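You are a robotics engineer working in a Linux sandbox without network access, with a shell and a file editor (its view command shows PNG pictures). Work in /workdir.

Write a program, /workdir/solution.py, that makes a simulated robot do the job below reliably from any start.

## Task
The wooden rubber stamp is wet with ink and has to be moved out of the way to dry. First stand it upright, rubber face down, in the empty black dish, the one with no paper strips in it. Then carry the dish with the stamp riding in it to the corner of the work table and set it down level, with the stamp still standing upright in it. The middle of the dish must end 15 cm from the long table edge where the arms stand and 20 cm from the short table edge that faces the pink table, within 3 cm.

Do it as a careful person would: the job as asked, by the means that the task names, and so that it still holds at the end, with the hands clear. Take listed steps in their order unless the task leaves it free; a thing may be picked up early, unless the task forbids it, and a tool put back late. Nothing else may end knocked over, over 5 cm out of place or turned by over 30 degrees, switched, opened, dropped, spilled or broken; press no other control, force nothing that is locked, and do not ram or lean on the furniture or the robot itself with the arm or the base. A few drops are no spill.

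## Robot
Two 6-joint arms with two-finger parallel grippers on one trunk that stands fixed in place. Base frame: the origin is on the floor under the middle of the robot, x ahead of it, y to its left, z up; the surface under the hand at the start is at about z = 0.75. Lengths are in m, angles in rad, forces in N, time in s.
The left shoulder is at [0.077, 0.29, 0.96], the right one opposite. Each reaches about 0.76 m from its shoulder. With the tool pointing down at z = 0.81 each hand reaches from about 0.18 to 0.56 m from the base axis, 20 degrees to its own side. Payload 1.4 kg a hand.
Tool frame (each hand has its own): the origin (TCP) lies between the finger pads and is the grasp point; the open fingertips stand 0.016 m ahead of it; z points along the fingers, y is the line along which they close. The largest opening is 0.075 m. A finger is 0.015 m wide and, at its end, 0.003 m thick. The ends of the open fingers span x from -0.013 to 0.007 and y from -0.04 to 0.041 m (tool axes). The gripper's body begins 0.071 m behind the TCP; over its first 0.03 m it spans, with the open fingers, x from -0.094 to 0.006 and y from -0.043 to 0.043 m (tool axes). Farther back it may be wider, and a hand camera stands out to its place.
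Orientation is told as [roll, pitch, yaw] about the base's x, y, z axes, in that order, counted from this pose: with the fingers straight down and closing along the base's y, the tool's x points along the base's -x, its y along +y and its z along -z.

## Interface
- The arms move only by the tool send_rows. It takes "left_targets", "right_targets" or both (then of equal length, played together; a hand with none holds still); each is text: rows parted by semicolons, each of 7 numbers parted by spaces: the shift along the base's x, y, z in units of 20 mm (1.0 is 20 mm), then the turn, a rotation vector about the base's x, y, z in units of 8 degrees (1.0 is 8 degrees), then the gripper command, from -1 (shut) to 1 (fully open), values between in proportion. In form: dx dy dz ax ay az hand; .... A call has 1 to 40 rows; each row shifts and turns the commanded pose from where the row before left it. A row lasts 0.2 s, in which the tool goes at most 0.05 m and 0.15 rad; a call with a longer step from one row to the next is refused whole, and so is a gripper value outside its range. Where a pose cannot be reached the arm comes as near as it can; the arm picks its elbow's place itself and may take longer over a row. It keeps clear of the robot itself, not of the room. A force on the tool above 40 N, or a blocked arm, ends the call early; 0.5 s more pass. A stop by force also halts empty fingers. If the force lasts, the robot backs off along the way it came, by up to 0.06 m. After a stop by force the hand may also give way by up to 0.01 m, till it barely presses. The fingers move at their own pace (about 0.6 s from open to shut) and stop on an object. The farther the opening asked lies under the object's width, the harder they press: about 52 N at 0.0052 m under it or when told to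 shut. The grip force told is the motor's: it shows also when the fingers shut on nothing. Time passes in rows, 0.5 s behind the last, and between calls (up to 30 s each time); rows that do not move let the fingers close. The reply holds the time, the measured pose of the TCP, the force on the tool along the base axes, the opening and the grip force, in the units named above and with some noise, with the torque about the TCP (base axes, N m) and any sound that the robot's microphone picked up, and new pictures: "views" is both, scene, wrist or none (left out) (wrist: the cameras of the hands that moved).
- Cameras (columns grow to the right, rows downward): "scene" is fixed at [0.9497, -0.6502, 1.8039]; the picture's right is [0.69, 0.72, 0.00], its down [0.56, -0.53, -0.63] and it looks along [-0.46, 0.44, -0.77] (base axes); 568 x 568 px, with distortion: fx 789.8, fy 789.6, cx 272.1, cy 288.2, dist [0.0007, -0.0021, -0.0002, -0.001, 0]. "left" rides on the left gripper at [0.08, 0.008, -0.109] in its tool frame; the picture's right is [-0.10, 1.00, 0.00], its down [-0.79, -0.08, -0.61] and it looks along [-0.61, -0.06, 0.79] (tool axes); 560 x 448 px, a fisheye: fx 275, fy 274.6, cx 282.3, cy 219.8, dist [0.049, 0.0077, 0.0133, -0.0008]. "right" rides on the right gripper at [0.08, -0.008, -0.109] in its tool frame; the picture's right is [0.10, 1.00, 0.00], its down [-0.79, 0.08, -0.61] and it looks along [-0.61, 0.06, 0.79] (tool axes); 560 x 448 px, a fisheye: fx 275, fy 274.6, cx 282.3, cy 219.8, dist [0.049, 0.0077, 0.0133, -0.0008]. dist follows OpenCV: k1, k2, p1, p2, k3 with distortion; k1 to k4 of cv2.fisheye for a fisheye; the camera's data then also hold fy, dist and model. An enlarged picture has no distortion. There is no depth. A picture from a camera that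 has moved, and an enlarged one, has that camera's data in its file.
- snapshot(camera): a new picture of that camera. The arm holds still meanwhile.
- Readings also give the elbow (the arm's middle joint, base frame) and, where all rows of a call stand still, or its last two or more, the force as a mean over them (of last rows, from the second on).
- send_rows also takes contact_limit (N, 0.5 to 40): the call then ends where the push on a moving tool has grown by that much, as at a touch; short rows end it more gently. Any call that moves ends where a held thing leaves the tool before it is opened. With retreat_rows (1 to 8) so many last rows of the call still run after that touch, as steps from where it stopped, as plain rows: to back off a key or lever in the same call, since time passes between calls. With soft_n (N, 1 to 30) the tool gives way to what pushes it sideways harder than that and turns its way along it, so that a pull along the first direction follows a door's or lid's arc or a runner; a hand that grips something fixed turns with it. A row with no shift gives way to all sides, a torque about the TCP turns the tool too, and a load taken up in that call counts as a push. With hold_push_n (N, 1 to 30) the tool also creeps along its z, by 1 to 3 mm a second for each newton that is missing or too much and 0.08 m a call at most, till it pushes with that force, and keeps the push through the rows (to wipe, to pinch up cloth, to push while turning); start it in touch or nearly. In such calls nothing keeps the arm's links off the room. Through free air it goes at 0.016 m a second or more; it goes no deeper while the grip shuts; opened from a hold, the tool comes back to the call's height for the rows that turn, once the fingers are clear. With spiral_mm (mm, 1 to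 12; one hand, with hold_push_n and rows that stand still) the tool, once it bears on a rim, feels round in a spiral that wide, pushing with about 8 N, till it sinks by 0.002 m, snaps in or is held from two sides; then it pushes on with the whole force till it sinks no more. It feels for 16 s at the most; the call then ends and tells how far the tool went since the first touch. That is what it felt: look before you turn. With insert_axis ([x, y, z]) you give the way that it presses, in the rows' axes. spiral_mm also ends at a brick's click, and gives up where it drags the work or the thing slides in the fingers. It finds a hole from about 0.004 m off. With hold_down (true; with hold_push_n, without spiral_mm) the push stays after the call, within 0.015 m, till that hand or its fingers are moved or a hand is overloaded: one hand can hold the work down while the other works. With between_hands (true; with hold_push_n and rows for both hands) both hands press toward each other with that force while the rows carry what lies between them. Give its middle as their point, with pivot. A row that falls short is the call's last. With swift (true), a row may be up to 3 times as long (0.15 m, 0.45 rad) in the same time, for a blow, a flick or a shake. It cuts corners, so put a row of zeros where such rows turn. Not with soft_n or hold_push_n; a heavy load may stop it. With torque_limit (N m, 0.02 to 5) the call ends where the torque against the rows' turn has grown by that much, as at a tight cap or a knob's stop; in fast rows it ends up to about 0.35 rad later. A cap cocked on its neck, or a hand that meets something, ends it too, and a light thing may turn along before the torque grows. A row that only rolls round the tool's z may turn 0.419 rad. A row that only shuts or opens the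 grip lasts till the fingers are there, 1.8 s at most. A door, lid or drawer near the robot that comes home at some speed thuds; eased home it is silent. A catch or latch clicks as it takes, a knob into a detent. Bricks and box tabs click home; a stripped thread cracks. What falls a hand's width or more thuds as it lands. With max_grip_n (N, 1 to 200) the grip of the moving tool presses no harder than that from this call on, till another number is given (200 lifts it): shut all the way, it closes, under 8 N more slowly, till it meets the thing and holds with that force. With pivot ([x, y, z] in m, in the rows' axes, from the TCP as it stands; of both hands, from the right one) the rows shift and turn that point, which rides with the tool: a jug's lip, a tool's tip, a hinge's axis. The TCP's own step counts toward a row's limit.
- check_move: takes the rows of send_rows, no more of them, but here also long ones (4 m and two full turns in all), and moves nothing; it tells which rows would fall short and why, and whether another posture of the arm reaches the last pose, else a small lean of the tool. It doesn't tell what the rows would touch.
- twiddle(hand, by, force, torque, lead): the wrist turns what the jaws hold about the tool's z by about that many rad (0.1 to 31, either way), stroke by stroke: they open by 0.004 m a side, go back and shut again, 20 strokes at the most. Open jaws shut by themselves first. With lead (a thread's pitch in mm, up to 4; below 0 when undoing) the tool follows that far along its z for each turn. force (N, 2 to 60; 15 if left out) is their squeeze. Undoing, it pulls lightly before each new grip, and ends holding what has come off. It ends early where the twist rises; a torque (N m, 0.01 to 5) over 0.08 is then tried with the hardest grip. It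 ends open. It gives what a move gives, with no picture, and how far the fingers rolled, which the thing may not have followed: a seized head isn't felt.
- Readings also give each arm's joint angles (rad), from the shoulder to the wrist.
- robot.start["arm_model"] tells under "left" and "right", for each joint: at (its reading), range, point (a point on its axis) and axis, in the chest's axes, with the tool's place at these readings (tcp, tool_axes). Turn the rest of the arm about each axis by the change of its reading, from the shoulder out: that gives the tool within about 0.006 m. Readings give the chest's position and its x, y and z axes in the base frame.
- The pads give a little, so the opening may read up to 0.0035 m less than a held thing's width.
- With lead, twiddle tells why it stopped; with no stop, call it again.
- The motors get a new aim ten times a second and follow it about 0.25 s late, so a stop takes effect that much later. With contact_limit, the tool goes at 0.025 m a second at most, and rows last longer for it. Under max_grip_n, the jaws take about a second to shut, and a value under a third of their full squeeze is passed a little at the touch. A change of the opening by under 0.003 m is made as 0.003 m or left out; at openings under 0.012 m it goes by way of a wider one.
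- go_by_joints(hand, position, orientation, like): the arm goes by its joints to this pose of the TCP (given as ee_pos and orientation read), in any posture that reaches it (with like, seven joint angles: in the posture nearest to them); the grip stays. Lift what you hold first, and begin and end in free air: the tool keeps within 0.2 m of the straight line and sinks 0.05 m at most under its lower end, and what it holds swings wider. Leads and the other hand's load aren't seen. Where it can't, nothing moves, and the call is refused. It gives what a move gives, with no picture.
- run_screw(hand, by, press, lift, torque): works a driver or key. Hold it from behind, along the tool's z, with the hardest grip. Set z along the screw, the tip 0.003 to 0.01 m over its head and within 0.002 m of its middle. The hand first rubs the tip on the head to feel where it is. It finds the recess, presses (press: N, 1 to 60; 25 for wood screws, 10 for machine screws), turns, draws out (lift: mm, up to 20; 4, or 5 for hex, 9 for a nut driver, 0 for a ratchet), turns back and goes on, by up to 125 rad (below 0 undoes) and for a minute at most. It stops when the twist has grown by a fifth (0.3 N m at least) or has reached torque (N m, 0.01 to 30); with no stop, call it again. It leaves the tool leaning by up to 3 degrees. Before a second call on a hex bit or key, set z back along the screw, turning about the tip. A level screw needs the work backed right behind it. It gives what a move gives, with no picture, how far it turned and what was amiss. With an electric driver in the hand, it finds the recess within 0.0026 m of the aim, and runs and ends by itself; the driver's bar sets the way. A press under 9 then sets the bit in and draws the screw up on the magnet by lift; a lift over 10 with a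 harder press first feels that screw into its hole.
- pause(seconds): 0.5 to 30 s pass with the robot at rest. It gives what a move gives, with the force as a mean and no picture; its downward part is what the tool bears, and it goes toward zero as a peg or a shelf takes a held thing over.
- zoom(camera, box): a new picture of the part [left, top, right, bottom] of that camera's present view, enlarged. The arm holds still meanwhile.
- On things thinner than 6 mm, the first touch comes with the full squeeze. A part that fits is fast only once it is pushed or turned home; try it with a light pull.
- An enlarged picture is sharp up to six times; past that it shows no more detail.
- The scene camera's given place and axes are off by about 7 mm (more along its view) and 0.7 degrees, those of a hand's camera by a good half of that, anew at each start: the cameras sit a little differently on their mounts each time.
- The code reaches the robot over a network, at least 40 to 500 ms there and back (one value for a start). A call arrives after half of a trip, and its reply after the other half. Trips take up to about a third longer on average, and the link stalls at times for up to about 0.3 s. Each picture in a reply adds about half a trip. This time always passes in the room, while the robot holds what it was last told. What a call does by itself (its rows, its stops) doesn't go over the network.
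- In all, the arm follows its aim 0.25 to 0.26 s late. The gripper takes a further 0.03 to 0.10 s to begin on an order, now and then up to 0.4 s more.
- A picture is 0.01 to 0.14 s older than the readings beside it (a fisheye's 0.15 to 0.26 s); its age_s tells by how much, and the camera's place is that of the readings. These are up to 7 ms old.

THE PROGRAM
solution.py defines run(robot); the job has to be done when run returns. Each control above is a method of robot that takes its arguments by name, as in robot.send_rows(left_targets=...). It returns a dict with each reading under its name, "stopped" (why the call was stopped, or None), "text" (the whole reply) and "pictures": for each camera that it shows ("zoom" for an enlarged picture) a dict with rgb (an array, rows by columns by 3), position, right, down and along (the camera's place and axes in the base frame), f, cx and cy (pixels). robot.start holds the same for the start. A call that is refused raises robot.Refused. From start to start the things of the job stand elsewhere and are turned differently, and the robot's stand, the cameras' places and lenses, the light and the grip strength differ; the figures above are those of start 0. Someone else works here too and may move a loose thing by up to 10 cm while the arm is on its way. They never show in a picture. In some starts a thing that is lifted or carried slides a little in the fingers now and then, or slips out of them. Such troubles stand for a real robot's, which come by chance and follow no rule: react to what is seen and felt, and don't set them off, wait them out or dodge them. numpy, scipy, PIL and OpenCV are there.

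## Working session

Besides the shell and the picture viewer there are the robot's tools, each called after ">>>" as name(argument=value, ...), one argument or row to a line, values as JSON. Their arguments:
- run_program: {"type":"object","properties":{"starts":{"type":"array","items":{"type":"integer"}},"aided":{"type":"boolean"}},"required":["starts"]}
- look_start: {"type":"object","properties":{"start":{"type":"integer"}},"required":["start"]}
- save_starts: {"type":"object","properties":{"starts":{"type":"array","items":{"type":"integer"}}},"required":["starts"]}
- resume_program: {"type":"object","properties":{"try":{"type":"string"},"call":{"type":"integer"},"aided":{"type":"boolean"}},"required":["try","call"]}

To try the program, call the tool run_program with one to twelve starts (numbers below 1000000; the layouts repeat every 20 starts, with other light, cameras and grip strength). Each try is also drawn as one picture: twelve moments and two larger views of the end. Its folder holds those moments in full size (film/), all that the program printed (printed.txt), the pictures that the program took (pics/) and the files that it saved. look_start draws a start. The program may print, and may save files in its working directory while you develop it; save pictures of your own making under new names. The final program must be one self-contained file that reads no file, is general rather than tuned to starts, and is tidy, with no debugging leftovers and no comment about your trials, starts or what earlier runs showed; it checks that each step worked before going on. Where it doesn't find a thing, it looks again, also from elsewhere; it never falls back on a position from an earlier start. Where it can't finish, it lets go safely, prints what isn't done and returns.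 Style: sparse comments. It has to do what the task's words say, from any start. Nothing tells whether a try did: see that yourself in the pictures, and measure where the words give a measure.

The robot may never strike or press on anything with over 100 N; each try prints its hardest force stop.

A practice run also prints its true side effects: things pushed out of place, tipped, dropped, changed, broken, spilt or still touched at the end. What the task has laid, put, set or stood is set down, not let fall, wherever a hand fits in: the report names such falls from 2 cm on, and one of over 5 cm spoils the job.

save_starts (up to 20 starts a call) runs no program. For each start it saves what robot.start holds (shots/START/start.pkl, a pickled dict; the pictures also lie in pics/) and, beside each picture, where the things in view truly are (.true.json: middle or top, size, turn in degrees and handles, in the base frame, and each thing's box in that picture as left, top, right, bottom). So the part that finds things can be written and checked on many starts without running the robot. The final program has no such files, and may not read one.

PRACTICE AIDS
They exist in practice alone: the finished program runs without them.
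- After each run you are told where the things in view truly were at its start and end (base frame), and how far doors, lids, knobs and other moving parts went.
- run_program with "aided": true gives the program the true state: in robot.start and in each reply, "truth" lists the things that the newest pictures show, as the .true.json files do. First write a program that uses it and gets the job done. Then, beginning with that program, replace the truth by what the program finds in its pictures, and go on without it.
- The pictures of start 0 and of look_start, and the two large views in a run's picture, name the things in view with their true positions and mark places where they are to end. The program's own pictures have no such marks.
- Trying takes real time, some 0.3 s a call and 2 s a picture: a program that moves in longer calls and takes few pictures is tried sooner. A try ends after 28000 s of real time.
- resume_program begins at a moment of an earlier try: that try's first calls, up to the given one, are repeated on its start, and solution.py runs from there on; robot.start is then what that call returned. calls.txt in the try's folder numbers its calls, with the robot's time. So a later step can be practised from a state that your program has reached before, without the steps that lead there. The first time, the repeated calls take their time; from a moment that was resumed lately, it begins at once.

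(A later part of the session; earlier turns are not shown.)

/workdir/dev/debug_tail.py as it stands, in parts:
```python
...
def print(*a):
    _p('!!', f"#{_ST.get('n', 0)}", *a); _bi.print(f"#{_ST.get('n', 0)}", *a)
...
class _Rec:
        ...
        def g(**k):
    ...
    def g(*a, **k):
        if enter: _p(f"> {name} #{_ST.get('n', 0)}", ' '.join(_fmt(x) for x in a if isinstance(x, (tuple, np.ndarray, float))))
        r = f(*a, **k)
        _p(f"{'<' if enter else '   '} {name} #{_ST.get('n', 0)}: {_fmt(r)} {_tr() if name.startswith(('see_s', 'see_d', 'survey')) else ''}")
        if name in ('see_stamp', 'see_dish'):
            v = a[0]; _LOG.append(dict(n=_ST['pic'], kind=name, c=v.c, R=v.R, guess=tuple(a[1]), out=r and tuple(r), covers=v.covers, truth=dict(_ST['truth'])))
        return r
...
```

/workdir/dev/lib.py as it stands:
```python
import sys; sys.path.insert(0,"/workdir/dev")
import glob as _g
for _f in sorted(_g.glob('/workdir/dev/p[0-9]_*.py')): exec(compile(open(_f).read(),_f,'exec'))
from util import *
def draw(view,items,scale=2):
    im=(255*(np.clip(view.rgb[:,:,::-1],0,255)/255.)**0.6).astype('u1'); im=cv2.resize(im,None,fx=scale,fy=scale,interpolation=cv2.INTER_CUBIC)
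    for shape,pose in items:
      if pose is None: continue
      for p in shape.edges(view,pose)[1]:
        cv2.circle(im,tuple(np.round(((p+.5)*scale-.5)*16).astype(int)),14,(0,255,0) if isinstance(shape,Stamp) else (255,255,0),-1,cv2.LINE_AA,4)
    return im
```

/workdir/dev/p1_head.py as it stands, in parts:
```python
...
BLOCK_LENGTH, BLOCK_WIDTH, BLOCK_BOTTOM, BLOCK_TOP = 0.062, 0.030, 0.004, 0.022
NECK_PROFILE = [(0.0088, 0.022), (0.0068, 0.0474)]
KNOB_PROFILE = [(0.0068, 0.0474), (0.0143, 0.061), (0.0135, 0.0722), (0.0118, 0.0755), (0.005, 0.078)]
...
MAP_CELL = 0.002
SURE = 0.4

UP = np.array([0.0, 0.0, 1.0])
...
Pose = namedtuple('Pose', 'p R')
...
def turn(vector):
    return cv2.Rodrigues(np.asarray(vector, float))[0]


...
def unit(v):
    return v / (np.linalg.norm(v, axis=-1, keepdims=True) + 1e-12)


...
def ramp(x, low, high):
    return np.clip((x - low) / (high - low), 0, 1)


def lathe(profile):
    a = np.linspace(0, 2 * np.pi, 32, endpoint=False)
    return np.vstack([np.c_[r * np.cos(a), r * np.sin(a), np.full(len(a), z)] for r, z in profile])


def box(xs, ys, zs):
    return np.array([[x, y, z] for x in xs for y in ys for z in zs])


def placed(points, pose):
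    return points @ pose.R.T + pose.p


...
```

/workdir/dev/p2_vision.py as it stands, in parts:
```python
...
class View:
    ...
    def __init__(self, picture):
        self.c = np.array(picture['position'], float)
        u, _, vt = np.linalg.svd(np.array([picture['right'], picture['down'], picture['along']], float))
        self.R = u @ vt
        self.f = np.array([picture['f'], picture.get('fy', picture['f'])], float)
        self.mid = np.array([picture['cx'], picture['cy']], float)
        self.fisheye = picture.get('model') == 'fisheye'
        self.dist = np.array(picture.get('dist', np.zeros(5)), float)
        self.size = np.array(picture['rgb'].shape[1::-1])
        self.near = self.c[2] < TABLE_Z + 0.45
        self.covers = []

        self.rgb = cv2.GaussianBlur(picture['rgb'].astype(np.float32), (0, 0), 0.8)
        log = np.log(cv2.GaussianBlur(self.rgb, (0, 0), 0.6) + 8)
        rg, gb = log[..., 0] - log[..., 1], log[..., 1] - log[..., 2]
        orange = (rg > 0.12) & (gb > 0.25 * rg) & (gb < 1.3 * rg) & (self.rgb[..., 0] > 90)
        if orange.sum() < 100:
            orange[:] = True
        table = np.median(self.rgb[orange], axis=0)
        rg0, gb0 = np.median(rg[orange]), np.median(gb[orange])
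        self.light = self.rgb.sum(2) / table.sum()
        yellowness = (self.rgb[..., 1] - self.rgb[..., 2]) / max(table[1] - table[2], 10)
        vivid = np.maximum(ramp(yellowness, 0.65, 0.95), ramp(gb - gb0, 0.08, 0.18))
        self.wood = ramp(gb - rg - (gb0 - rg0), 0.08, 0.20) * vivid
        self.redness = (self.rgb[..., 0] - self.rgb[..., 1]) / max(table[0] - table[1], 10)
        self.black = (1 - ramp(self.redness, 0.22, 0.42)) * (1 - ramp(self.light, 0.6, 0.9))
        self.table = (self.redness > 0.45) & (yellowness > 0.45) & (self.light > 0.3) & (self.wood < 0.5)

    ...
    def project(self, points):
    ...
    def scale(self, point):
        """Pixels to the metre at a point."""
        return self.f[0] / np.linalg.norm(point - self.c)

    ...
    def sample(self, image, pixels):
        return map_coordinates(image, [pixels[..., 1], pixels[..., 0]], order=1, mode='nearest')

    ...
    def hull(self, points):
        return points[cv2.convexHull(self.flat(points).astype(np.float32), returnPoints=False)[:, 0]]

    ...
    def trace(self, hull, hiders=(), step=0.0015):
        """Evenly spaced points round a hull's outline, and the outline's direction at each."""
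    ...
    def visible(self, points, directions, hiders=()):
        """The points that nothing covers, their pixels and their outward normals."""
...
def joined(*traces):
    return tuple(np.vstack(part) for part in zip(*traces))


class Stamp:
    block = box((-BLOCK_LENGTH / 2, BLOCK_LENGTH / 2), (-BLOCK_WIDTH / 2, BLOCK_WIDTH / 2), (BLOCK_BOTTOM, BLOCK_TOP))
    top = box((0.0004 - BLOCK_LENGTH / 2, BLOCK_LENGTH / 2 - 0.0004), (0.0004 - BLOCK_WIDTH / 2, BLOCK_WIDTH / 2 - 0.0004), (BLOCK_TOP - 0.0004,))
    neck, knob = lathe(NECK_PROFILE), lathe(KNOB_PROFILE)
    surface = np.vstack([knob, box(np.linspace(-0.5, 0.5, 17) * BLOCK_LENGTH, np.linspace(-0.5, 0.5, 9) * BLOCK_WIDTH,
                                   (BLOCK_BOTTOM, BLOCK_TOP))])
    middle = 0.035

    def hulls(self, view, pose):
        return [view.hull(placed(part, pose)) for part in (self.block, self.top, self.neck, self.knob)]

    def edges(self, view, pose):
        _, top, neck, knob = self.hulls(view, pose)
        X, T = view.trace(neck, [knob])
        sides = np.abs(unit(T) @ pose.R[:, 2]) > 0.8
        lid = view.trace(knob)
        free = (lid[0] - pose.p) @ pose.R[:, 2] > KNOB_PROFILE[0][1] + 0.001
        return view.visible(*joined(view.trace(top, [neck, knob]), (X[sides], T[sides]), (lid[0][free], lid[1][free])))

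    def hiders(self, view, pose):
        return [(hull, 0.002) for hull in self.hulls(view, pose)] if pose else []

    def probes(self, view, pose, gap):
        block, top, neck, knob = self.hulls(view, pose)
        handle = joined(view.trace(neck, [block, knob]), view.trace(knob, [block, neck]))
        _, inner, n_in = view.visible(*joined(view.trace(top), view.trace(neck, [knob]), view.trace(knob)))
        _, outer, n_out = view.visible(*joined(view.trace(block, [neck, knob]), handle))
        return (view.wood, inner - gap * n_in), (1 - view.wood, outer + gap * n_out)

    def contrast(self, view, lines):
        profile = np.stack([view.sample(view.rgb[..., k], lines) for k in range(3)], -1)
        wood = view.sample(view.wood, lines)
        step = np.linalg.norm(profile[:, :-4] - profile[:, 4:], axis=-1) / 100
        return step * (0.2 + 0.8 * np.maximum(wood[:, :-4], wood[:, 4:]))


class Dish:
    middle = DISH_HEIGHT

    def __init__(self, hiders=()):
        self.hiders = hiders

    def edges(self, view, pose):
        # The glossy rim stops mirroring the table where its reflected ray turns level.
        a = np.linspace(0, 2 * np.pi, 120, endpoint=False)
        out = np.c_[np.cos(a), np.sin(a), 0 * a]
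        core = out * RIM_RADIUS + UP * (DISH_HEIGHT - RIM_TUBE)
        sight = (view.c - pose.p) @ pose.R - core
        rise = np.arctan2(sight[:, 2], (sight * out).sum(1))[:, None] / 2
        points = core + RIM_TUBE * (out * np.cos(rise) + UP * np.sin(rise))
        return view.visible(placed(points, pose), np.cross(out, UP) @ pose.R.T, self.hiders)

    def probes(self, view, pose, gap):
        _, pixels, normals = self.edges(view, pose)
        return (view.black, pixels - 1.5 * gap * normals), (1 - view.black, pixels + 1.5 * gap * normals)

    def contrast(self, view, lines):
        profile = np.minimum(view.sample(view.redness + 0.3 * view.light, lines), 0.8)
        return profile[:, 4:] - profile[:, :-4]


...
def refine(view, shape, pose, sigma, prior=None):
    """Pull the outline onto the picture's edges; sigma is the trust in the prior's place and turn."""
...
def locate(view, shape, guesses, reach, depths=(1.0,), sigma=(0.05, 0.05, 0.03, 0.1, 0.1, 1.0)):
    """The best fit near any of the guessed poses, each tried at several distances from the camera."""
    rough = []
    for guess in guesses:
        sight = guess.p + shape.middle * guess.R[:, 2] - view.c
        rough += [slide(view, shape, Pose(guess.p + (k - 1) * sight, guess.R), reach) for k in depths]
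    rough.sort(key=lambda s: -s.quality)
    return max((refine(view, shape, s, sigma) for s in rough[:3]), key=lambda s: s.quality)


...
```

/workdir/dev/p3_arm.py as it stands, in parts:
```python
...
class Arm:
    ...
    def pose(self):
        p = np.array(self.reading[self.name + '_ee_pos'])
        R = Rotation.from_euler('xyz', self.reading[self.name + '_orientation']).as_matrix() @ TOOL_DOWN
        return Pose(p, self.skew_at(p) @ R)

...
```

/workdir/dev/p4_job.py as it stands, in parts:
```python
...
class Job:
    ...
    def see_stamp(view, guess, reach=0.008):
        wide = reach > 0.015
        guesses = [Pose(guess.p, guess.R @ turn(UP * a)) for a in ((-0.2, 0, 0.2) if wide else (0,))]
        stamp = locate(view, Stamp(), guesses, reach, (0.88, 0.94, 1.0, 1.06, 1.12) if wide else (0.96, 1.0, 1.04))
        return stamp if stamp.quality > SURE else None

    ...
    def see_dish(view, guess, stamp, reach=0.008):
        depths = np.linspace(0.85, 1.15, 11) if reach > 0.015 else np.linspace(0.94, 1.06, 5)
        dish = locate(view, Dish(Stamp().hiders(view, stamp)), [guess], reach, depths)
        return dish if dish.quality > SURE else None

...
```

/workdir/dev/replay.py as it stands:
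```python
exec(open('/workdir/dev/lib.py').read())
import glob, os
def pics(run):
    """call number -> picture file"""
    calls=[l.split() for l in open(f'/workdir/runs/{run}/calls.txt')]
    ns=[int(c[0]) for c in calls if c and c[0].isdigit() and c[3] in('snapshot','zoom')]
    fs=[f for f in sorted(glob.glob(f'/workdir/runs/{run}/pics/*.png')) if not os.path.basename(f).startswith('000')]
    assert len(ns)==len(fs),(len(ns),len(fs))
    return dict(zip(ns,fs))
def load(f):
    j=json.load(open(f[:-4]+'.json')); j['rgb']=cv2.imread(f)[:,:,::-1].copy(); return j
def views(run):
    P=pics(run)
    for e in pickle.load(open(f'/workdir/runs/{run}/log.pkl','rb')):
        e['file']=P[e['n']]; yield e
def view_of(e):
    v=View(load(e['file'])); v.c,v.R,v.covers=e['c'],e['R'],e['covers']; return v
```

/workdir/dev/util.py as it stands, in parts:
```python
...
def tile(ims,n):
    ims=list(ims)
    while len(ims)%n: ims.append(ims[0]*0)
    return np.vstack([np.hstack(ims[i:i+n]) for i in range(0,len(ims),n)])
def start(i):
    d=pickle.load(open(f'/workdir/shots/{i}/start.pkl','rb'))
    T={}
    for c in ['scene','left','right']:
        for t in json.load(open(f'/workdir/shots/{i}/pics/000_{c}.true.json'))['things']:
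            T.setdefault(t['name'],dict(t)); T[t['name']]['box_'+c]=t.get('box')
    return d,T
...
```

View /workdir/pics/a.png

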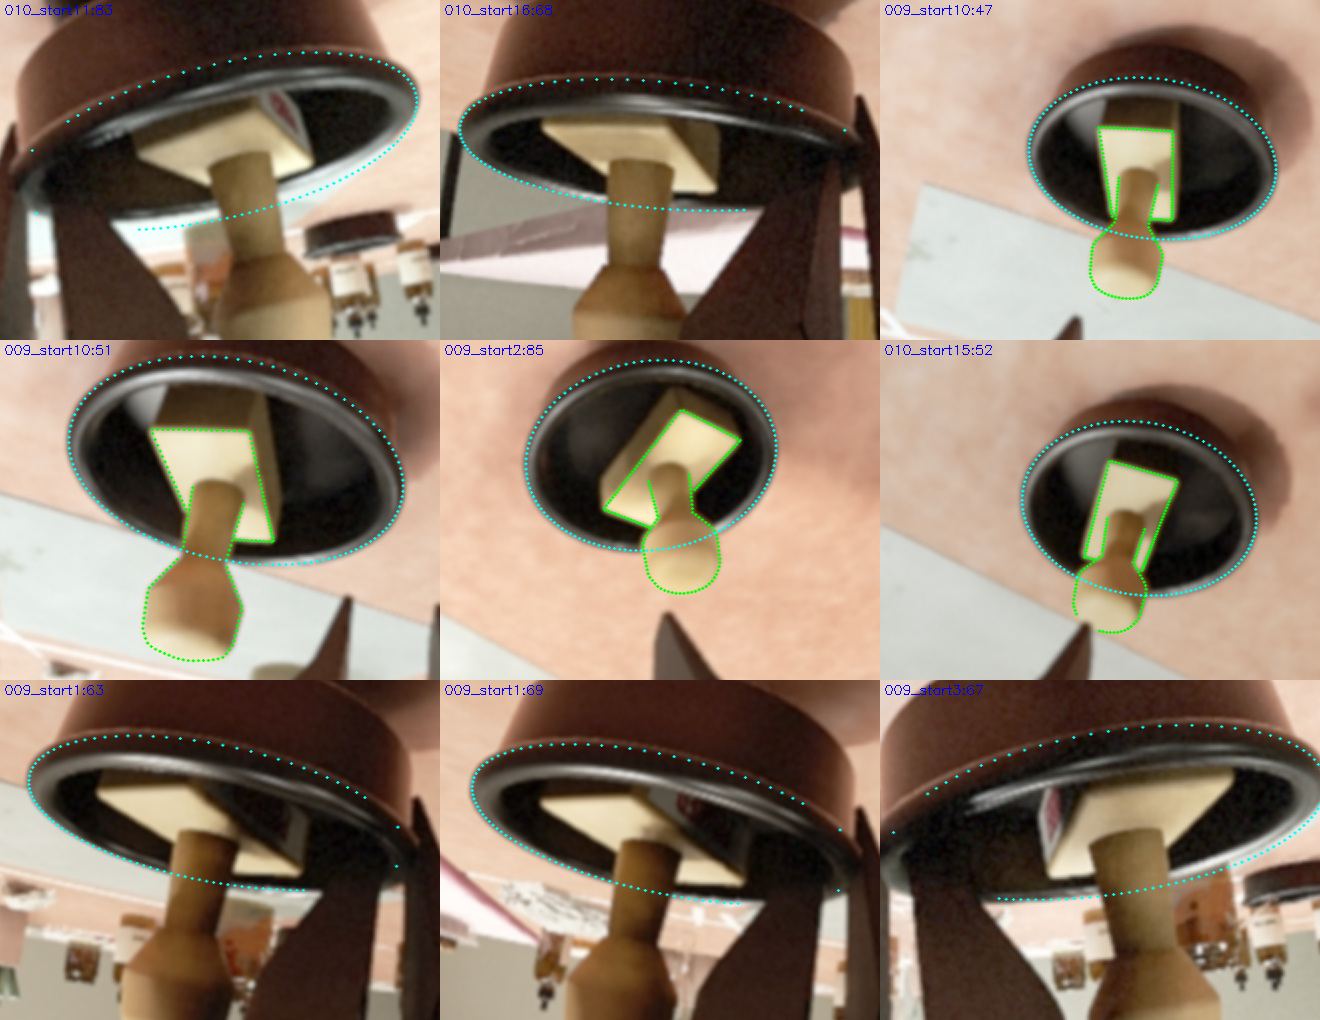

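```bash
cd /workdir; cat > dev/moved.py <<'E'
import re,sys,glob,numpy as np
for f in sorted(sum((glob.glob(f'/workdir/runs/{p}*/debug.txt') for p in sys.argv[1:]),[])):
    last={}; w={'l':0.075,'r':0.075}; heldsince=False; out=[]
    for l in open(f):
        m=re.search(r'#\d+ [\d.]+ ([lr]) d.* w([\d.]+)',l)
        if m:
            w[m[1]]=float(m[2])
            if w[m[1]]<0.012 or 0.024<w[m[1]]<0.034: heldsince=True
        t={k:np.array(eval(v)) for k,v in re.findall(r'(stamp|dish)=(\[[^]]*\])',l)}
        if t:
            for k in t:
                if k in last and not heldsince and np.linalg.norm(t[k]-last[k])>0.004: out.append(f"{k}@{re.search(r'#[0-9]+',l)[0]} {((t[k]-last[k])*1000).round()}")
            last.update(t); heldsince=any(x<0.012 or 0.024<x<0.034 for x in w.values())
    if out: print(f.split('/')[3],out)
E
python3 dev/moved.py 009 010; grep -h '^cpu' runs/009*/debug.txt runs/010*/debug.txt | tr '\n' ';'; python3 -c "
import pickle,numpy as np
d=pickle.load(open('shots/0/start.pkl','rb')); print(np.array(d['arm_model']['left']['range']))"
```

```text
cpu 9 time 132.8;cpu 10 time 120.0;cpu 12 time 178.7;cpu 12 time 169.9;cpu 12 time 172.0;cpu 9 time 159.0;cpu 9 time 148.6;cpu 9 time 132.1;cpu 9 time 132.9;cpu 10 time 142.2;cpu 19 time 270.4;cpu 10 time 126.9;cpu 9 time 153.8;cpu 9 time 155.2;cpu 9 time 172.6;cpu 9 time 128.0;cpu 9 time 133.1;cpu 9 time 141.1;cpu 18 time 256.6;cpu 12 time 192.4;cpu 10 time 121.8;cpu 10 time 145.2;[[-2.58309  3.01942]
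 [-1.53589  2.05949]
 [ 0.       0.     ]
 [ 0.03491  3.05433]
 [-1.53589  1.53589]
 [ 0.03491  3.10669]
 [-2.05949  2.05949]]
```

```bash
cd /workdir; python3 - <<'E'
import re,sys,glob,numpy as np
sys.path.insert(0,'dev'); from util import *
for f in sorted(glob.glob('runs/009*/debug.txt')+glob.glob('runs/010*/debug.txt')):
    i=int(re.search(r'start(\d+)',f)[1]); d,T=start(i)
    l=[l for l in open(f) if 'survey_from_afar' in l][0]
    t={k:np.array(eval(v)) for k,v in re.findall(r'(stamp|dish)=(\[[^]]*\])',l)}
    print(i,[(1000*(t[k]-T[n]['centre'])).round().tolist() for k,n in(('stamp','rubber stamp'),('dish','empty dish')) if k in t and n in T],end=' | ')
E
```

```text
1 [[0.0, 0.0, 0.0], [0.0, 0.0, 0.0]] | 10 [[0.0, 0.0, 0.0], [0.0, 0.0, 0.0]] | 2 [[0.0, 0.0, 0.0], [0.0, 0.0, 0.0]] | 3 [[0.0, 0.0, 0.0], [0.0, 0.0, 0.0]] | 4 [[0.0, 0.0, 0.0], [0.0, 0.0, 0.0]] | 5 [[0.0, 0.0, 0.0], [0.0, 0.0, 0.0]] | 6 [[0.0, 0.0, 0.0], [0.0, 0.0, 0.0]] | 7 [[0.0, 0.0, 0.0], [0.0, 0.0, 0.0]] | 8 [[0.0, 0.0, 0.0], [0.0, 0.0, 0.0]] | 9 [[0.0, 0.0, 0.0], [0.0, 0.0, 0.0]] | 11 [[0.0, 0.0, 0.0], [0.0, 0.0, 0.0]] | 12 [[0.0, 0.0, 0.0], [0.0, 0.0, 0.0]] | 13 [[0.0, 0.0, 0.0], [0.0, 0.0, 0.0]] | 14 [[0.0, 0.0, 0.0], [0.0, 0.0, 0.0]] | 15 [[0.0, 0.0, 0.0], [0.0, 0.0, 0.0]] | 16 [[0.0, 0.0, 0.0], [0.0, 0.0, 0.0]] | 17 [[0.0, 0.0, 0.0], [0.0, 0.0, 0.0]] | 18 [[0.0, 0.0, 0.0], [0.0, 0.0, 0.0]] | 19 [[0.0, 0.0, 0.0], [0.0, 0.0, 0.0]] | 23 [[0.0, 0.0, 0.0], [0.0, 0.0, 0.0]] | 24 [[0.0, 0.0, 0.0], [0.0, 0.0, 0.0]] | 25 [[0.0, 0.0, 0.0], [0.0, 0.0, 0.0]] | 
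```

```bash
cd /workdir; python3 - <<'E'
import re,glob,numpy as np
for f in sorted(glob.glob('runs/009*/debug.txt')+glob.glob('runs/010*/debug.txt')):
    H=[[float(x) for x in re.findall(r'-?\d+\.?\d*',l.split(':',1)[1])] for l in open(f) if 'check_stamp' in l]
    H=np.array(H); print(f.split('/')[1],len(H),'first',H[0],'range',np.ptp(H,axis=0).round(1))
E
```

```text
009_start1 7 first [ 28.2  -0.   45.4  76.    0.4 -32.8] range [3.  0.8 3.9 2.  1.1 1.3]
009_start10 8 first [ 2.56e+01  1.00e-01  5.15e+01 -1.67e+02 -2.00e-01 -3.23e+01] range [2.8 0.6 5.8 1.  0.9 1.3]
009_start2 9 first [ 11.4   2.   53.3 133.    1.8 -15.1] range [1.9 1.5 1.3 2.  1.7 3.5]
009_start3 7 first [ 21.9   0.7  57.4 173.    0.7 -23.9] range [1.5 0.5 1.4 3.  0.6 1.5]
009_start4 7 first [ 19.3   0.2  54.4 116.   -0.  -24.3] range [1.5 1.2 2.3 1.  0.3 2. ]
009_start5 8 first [ 21.1   0.6  52.5  77.    0.2 -24. ] range [1.4 0.8 1.4 2.  1.  2.9]
009_start6 9 first [ 22.9   0.2  53.9  84.    0.3 -23.9] range [2.1 0.8 5.  1.  0.7 1.7]
009_start7 7 first [ 12.2   0.4  56.5 144.    0.3 -14.4] range [0.7 0.5 1.3 0.  0.7 0.9]
009_start8 7 first [ 10.6  -0.3  56.  115.    0.2 -14. ] range [1.7 1.3 2.  2.  1.8 3.6]
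009_start9 7 first [ 30.1   0.9  50.6  68.    0.6 -32.7] range [1.6 0.9 4.  1.  0.4 1.9]
010_start11 8 first [ 8.80e+00  1.00e-01  5.65e+01  1.03e+02  3.00e-01 -1.46e+01] range [3.3 1.2 4.  3.  1.  4.7]
010_start12 11 first [ 18.8   1.1  51.2 144.    1.3 -24.5] range [5.7 1.4 3.  5.  2.1 4.5]
010_start13 7 first [ 21.6  -0.4  54.4 125.   -0.2 -24.1] range [1.3 0.6 1.  1.  0.4 1. ]
010_start14 9 first [ 22.2   0.3  54.  127.    0.6 -24.7] range [1.3 0.3 1.4 1.  0.9 3.1]
010_start15 9 first [ 18.9   0.7  53.9 -33.    1.1 -23.4] range [1.8 1.7 2.3 3.  1.8 2.2]
010_start16 8 first [ 20.1  -1.   54.6 168.   -0.9 -23.9] range [2.3 0.8 2.9 1.  0.4 1. ]
010_start17 8 first [  9.7   0.9  55.3 124.    1.1 -15. ] range [1.4 0.8 2.3 1.  0.6 2.3]
010_start18 13 first [  9.1   0.2  57.4 107.    0.4 -14.7] range [2.7 1.1 2.2 4.  0.9 3.4]
010_start19 7 first [ 1.90e+01  1.00e-01  5.47e+01  1.34e+02  2.00e-01 -2.26e+01] range [1.9 0.8 3.5 3.  1.8 2.8]
010_start23 6 first [ 19.1   1.   52.3 171.    0.7 -24.2] range [0.7 0.7 0.3 1.  0.6 0.8]
010_start24 6 first [ 22.1  -1.2  53.7 113.   -0.5 -24.8] range [1.  0.7 0.6 2.  1.3 3.6]
010_start25 10 first [ 21.2   0.4  52.   64.    0.3 -24.6] range [1.4 0.7 1.9 2.  1.  1.5]
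```

```bash
cd /workdir; grep -n -A6 '< take_dish' runs/009_start7/debug.txt | cut -c1-170; cp solution.py dev/sol_v1_dbg.py; cat > solution.py <<'E'
import numpy as np
def run(robot):
    def rows(d, n):
        t = np.linspace(0, 1, n + 1)
        return ';'.join(' '.join(f'{x:.4f}' for x in np.r_[k * np.array(d) / 20, 0, 0, 0, -1]) for k in np.diff(t * t * (3 - 2 * t)))
    def show(tag):
        r = robot.send_rows(right_targets='0 0 0 0 0 0 -1', views='scene')
        d = [t for t in r['truth'] if t['name'] == 'empty dish']
        print(tag, r['right_gripper_width'], r['right_grasp_force'], r['right_ee_pos'], d and (d[0]['centre'], d[0]['tilt']))
        return r['right_gripper_width'] > 0.001
    for n in (45, 30, 20, 14, 10, 7, 5):
        robot.send_rows(right_targets=rows([0, -50, 0], 5) + ';' + rows([0, 50, 0], 5) + ';' + rows([0, 0, 15], 2) + ';' + rows([0, 0, -15], 2), max_grip_n=n)
        if not show(n): break
E
```

```text
106:< take_dish #64: ([[ 8.6 47.3 23.5] y-129 t[ -0.1 -24.3]], [[-6.   2.2  7.6] y33 t[-1.1 -0.4]], [ 6.  -6.9  0. ]) 
107-      #65 88.0 r d[ 0.  0. 28.] a[0. 0. 0.] -> [435.4  30.4 780.9] F[1.0, 0.6, -5.1] w0.0055  
108-      #66 89.9 r d[ 7.8  7.2 23.4] a[ 1.9 -2.1  0. ] -> [441.1  33.5 801. ] F[0.8, 0.0, -4.5] w0.0055  
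109-      #67 91.0 r d[2.1 4.1 3.3] a[ 1.3 -0.7  0.3] -> [445.7  38.1 807.1] F[2.7, 2.4, -5.3] w0.0055  
110-    see_dish #68: [[412.3  69.6 780.2] y-1 t[-1.6 -2.6] q0.69] stamp=[0.403, 0.073, 0.821]y42t3 dish=[0.412, 0.069, 0.792]y178t3
111-    check_dish #68: [[10.4 46.1 24.5] y-130 t[ -2.5 -24.2]] 
112-      #69 94.0 r d[ 23.5 -81.3  -3.1] a[  1.8   2.4 -11.5] -> [468.  -40.5 806.1] F[-0.5, 0.7, -3.2] w0.0055  
```

>>> resume_program(
  try="009_start7",
  call=68,
  aided=true,
)

```text
start 7: the program ran to its end; ended at 122 s after 14 calls; force stops 0; side effects: dish near is still touched; stamp does not stay where it was left; picture: runs/011_start7/film.png
truly, at the start (base frame, m): rubber stamp middle [0.525, 0.187, 0.789], turned -2.0 degrees; empty dish middle [0.41, 0.073, 0.765], turned 172.0 degrees; work table corner by the pink table top [0.48, -0.15, 0.75], turned -90.0 degrees
truly, at the end (base frame, m): rubber stamp middle [0.407, 0.074, 0.838], turned 44.0 degrees; empty dish middle [0.417, 0.071, 0.809], turned 180.0 degrees; work table corner by the pink table top [0.48, -0.15, 0.75], turned -90.0 degrees; metal sheet middle [0.779, 0.112, 0.751], turned -93.0 degrees; candle jar middle [0.839, 0.199, 0.798], turned -20.0 degrees
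truly, parts that move: spray button slides from 0 (shut) to 4 (open) mm: -0 at the start, -0 to -0 on the way, -0 at the end
45 0.0055 44.2 [0.4498, 0.0424, 0.8251] ([0.417, 0.073, 0.811], 4)
30 0.0055 30.9 [0.4493, 0.0416, 0.8236] ([0.416, 0.072, 0.81], 4)
20 0.0057 19.0 [0.4498, 0.0418, 0.8246] ([0.416, 0.072, 0.81], 5)
14 0.006 13.6 [0.4494, 0.0417, 0.8246] ([0.416, 0.071, 0.81], 5)
10 0.006 13.3 [0.4493, 0.0424, 0.825] ([0.416, 0.072, 0.81], 5)
7 0.0063 7.6 [0.4491, 0.0415, 0.8239] ([0.416, 0.071, 0.808], 6)
5 0.0063 7.7 [0.4501, 0.0418, 0.8253] ([0.417, 0.071, 0.809], 6)
```

```bash
cd /workdir; python3 - <<'E'
exec(open('/workdir/dev/replay.py').read())
A=[];B=[]
for a in '009_start10:47 009_start2:85 010_start15:52 009_start5:46 010_start18:69'.split():
    r,n=a.split(':'); e=[e for e in views(r) if e['n']==int(n) and e['kind']=='see_stamp'][0]
    v=view_of(e); pose=Pose(*e['out'][:2]); u=v.project(pose.p+UP*0.04).astype(int)
    gap=max(1.2, 0.0012 * v.scale(pose.p)); print(a,[float(v.sample(i,p).mean().round(2)) for i,p in Stamp().probes(v,pose,gap)])
    c=lambda im:cv2.resize(im[u[1]-65:u[1]+65,u[0]-65:u[0]+65],None,fx=2,fy=2)
    A.append(c(np.clip(v.rgb[:,:,::-1],0,255).astype('u1'))); B.append(c(cv2.cvtColor((v.wood*255).astype('u1'),cv2.COLOR_GRAY2BGR)))
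    for nm,p in (('top',[0.022,0,0.022]),('knob',[0,0,0.077]),('table',[0.09,0.02,0])):
        q=v.project(placed(np.array(p),pose)).astype(int); print('   ',nm,v.rgb[q[1],q[0]].round(),end='')
    print()
cv2.imwrite('pics/b.png',tile(A+B,5))
E
```

```text
009_start10:47 [0.8999999761581421, 0.5899999737739563]
    top [107.  71.  33.]    knob [210. 192. 141.]    table [210. 175. 151.]
009_start2:85 [0.9800000190734863, 0.5299999713897705]
    top [236. 207. 143.]    knob [207. 166.  99.]    table [233. 171. 132.]
010_start15:52 [0.949999988079071, 0.550000011920929]
    top [73. 38. 10.]    knob [191. 171. 123.]    table [146. 116.  70.]
009_start5:46 [0.9800000190734863, 0.5899999737739563]
    top [95. 56. 24.]    knob [215. 189. 132.]    table [205. 178. 119.]
010_start18:69 [0.9800000190734863, 0.6399999856948853]
    top [67. 47. 19.]    knob [219. 198. 131.]    table [216. 170. 132.]
```

View /workdir/pics/b.png

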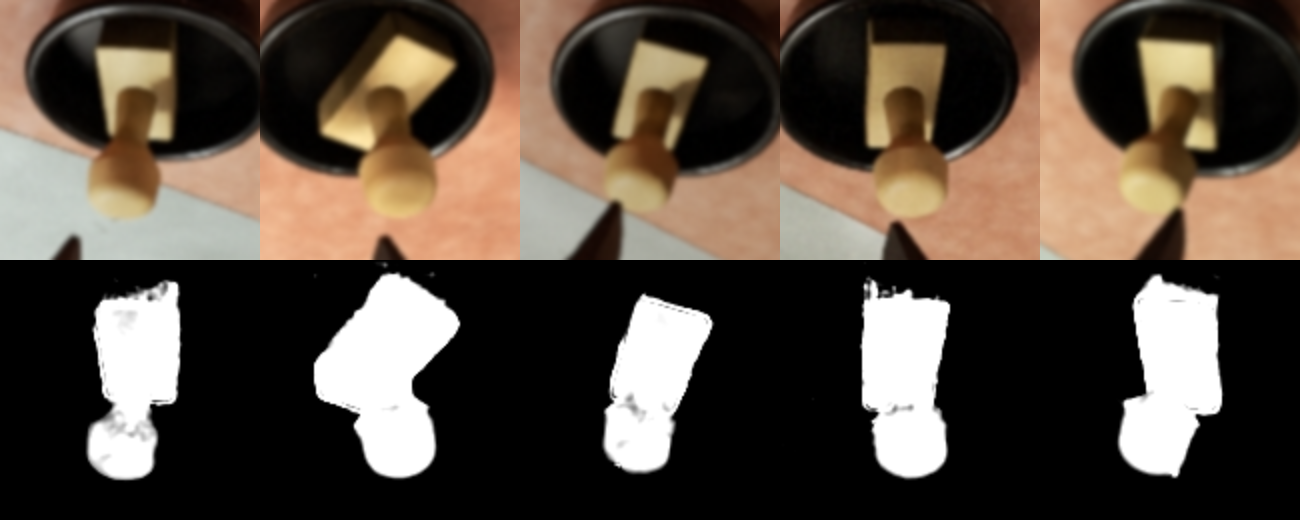

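```bash
cd /workdir; cp -r dev dev_v1; python3 - <<'E'
s=open('dev/p2_vision.py').read()
a=s.index('class Stamp:'); b=s.index('class Dish:')
s=s[:a]+'''class Stamp:
    block = box((-BLOCK_LENGTH / 2, BLOCK_LENGTH / 2), (-BLOCK_WIDTH / 2, BLOCK_WIDTH / 2), (BLOCK_BOTTOM, BLOCK_TOP))
    neck, knob = lathe(NECK_PROFILE), lathe(KNOB_PROFILE)
    surface = np.vstack([knob, box(np.linspace(-0.5, 0.5, 17) * BLOCK_LENGTH, np.linspace(-0.5, 0.5, 9) * BLOCK_WIDTH,
                                   (0.0, BLOCK_TOP))])
    middle = 0.035

    def hulls(self, view, pose):
        """The outlines of the block, of its upper face, of the neck and of the knob."""
        axis = np.abs(pose.R[2]).argmax()
        spokes = self.block - self.block.mean(0)
        face = (self.block - 0.0004 * np.sign(spokes))[spokes[:, axis] * pose.R[2, axis] > 0]
        return [view.hull(placed(part, pose)) for part in (self.block, face, self.neck, self.knob)]

    def traces(self, view, pose, hulls):
        block, face, neck, knob = hulls
        if (view.c - pose.p) @ pose.R[:, 2] > BLOCK_TOP:
            return view.trace(face, [neck, knob]), view.trace(neck, [knob]), view.trace(knob)
        return view.trace(face), view.trace(neck, [block, knob]), view.trace(knob, [block])

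    def edges(self, view, pose):
        face, neck, knob = self.traces(view, pose, self.hulls(view, pose))
        sides = np.abs(unit(neck[1]) @ pose.R[:, 2]) > 0.8
        free = (knob[0] - pose.p) @ pose.R[:, 2] > KNOB_PROFILE[0][1] + 0.001
        return view.visible(*joined(face, [part[sides] for part in neck], [part[free] for part in knob]))

    def hiders(self, view, pose):
        return [(hull, 0.002) for hull in self.hulls(view, pose)] if pose else []

    def probes(self, view, pose, gap):
        block, _, neck, knob = hulls = self.hulls(view, pose)
        outline = view.trace(block, [neck, knob]), view.trace(neck, [block, knob]), view.trace(knob, [block, neck])
        _, inner, n_in = view.visible(*joined(*self.traces(view, pose, hulls)))
        _, outer, n_out = view.visible(*joined(*outline))
        return (view.wood, inner - gap * n_in), (1 - view.wood, outer + (gap + BLUR) * n_out)

    def contrast(self, view, lines):
        profile = np.stack([view.sample(view.rgb[..., k], lines) for k in range(3)], -1)
        wood = view.sample(view.wood, lines)
        step = np.linalg.norm(profile[:, :-4] - profile[:, 4:], axis=-1) / 100
        return step * (0.2 + 0.8 * np.maximum(wood[:, :-4], wood[:, 4:]))


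'''+s[b:]
s=s.replace("profile = np.minimum(view.sample(view.redness + 0.3 * view.light, lines), 0.8)","profile = view.sample(view.around_dish, lines)")
s=s.replace("        self.table = (self.redness","        self.around_dish = np.minimum(self.redness + 0.3 * self.light + 0.4 * ramp(self.light, 0.6, 1.0), 0.8)\n        self.table = (self.redness")
s=s.replace("return max((refine(view, shape, s, sigma) for s in rough[:3]), key=lambda s: s.quality)","return max((refine(view, shape, s, sigma) for s in rough[:3] + guesses[:1]), key=lambda s: s.quality)")
open('dev/p2_vision.py','w').write(s)
s=open('dev/p1_head.py').read()
s=s.replace("SURE = 0.4\n","BLUR = 1.5  # pixels by which a colour spreads\nSURE = 0.4\n")
open('dev/p1_head.py','w').write(s)
E
cat > dev/bench.py <<'E'
exec(open('/workdir/dev/replay.py').read())
import multiprocessing as mp
def one(r):
    out=[]; prev=None
    for e in views(r):
        v=view_of(e); g=Pose(*e['guess'][:2])
        far=e['out'] is not None and np.linalg.norm(e['out'][0]-g.p)>0.011
        if e['kind']=='see_stamp':
            s=Job.see_stamp(v,g,0.04 if far else 0.012); prev=(e['n'],s)
        else:
            if prev and prev[0]==e['n']: st=prev[1]
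            else:
                T=e['truth']; d=np.array(T['stamp']['centre'])-T['dish']['centre']
                st=Pose(g.p+d*[1,1,0]+UP*0.005,turn(UP*np.radians(T['stamp']['yaw'])))
            s=Job.see_dish(v,g,st,0.04 if far else 0.01)
        o=e['out']
        out.append((r,e['n'],e['kind'],o[2] if o else 0,s.quality if s else 0,np.linalg.norm(s.p-o[0])*1000 if s and o else np.nan,np.degrees(np.linalg.norm(np.cross(s.R[:,2],o[1][:,2]))) if s and o else np.nan))
    return out
rs=[os.path.basename(r) for p in sys.argv[1:] for r in sorted(glob.glob(f'/workdir/runs/{p}*'))]
with mp.Pool(os.cpu_count()) as p: R=sum(p.map(one,rs),[])
for k in('see_stamp','see_dish'):
    A=np.array([x[3:] for x in R if x[2]==k]); print(k,len(A),'old',np.percentile(A[:,0],[0,1,5,50]).round(2),'new',np.percentile(A[:,1],[0,1,5,50]).round(2),'dp',np.nanpercentile(A[:,2],[50,95,100]).round(1),'dt',np.nanpercentile(A[:,3],[50,95,100]).round(1))
print([f'{x[0]}:{x[1]}{x[2][4]} {x[3]:.2f}>{x[4]:.2f} {x[5]:.0f}mm' for x in R if x[4]<0.66 or x[5]>5][:30])
E
nproc; time OMP_NUM_THREADS=1 python3 dev/bench.py 009 010
```

```text
2
see_stamp 411 old [0.49 0.57 0.68 0.85] new [0.66 0.7  0.78 0.89] dp [0.  0.1 3.4] dt [0.  0.1 4.3]
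see_dish 431 old [0.   0.66 0.76 0.87] new [0.52 0.7  0.77 0.88] dp [0.1 2.5 6.5] dt [0.1 0.8 3. ]
['009_start4:105d 0.85>0.92 6mm', '009_start4:107d 0.83>0.86 7mm', '010_start11:80d 0.82>0.83 5mm', '010_start11:125d 0.79>0.85 6mm', '010_start11:127d 0.81>0.91 6mm', '010_start13:61d 0.83>0.85 5mm', '010_start13:64d 0.76>0.79 6mm', '010_start15:25s 0.69>0.66 0mm', '010_start16:66d 0.68>0.63 3mm', '010_start16:68d 0.56>0.52 2mm']
real	0m51.153s
user	1m33.817s
sys	0m1.190s
```

```bash
cd /workdir; cat > dev/final_err.py <<'E'
import re,glob,sys,numpy as np
sys.path.insert(0,'/workdir/dev'); from util import *
A=[];B=[]
for f in sorted(sum((glob.glob(f'/workdir/runs/{p}*/debug.txt') for p in sys.argv[1:]),[])):
    i=int(re.search(r'start(\d+)',f)[1]); T=start(i%20)[1]
    c=[v for k,v in T.items() if 'corner' in k]
    for j in range(i%20,80,20):
        if not c: c=[v for k,v in start(j)[1].items() if 'corner' in k]
    goal=(np.array(c[0].get('top') or c[0]['centre'])+[0.02,0,0])[:2]*1000
    L=open(f).read().splitlines()
    for key,O in(('survey_from_afar',A),('survey_by_hand',B)):
        l=[l for l in L if key in l][-1]
        num=lambda s:np.array([float(x) for x in s.split()])[:2]
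        try:
            d=num(re.search(r'\(\[\[([^]]*)\]',l)[1]); g=num(re.search(r', \[([^][]*)\]\)',l)[1]); t=np.array(eval(re.search(r'dish=(\[[^]]*\])',l)[1]))[:2]*1000
            O.append((d-g)-(t-goal))
        except Exception as e: print(f,key,l[:150]); O.append([np.nan]*2)
A=np.array(A);B=np.array(B)
for n,X in(('scene',A),('hand',B),('mean',(A+B)/2)): print(n,np.nanmean(X,0).round(1),np.nanstd(X,0).round(1),np.nanmax(np.hypot(*X.T)).round(1))
E
python3 dev/final_err.py 009 010; python3 - <<'E'
import json
print([t for t in json.load(open('/workdir/shots/0/pics/000_scene.true.json'))['things'] if 'stamp' in t['name']])
E
```

```text
scene [ 3.4 -1.1] [2.  2.8] 7.8
hand [ 2.3 -1.2] [0.6 1.2] 4.4
mean [ 2.9 -1.2] [1.1 1.6] 6.1
[{'name': 'rubber stamp', 'centre': [0.394, 0.181, 0.789], 'size': [0.062, 0.03, 0.078], 'yaw': -153.0, 'tilt': 0, 'foot_top_z': [0.75, 0.828], 'box': [364, 209, 401, 252]}]
```

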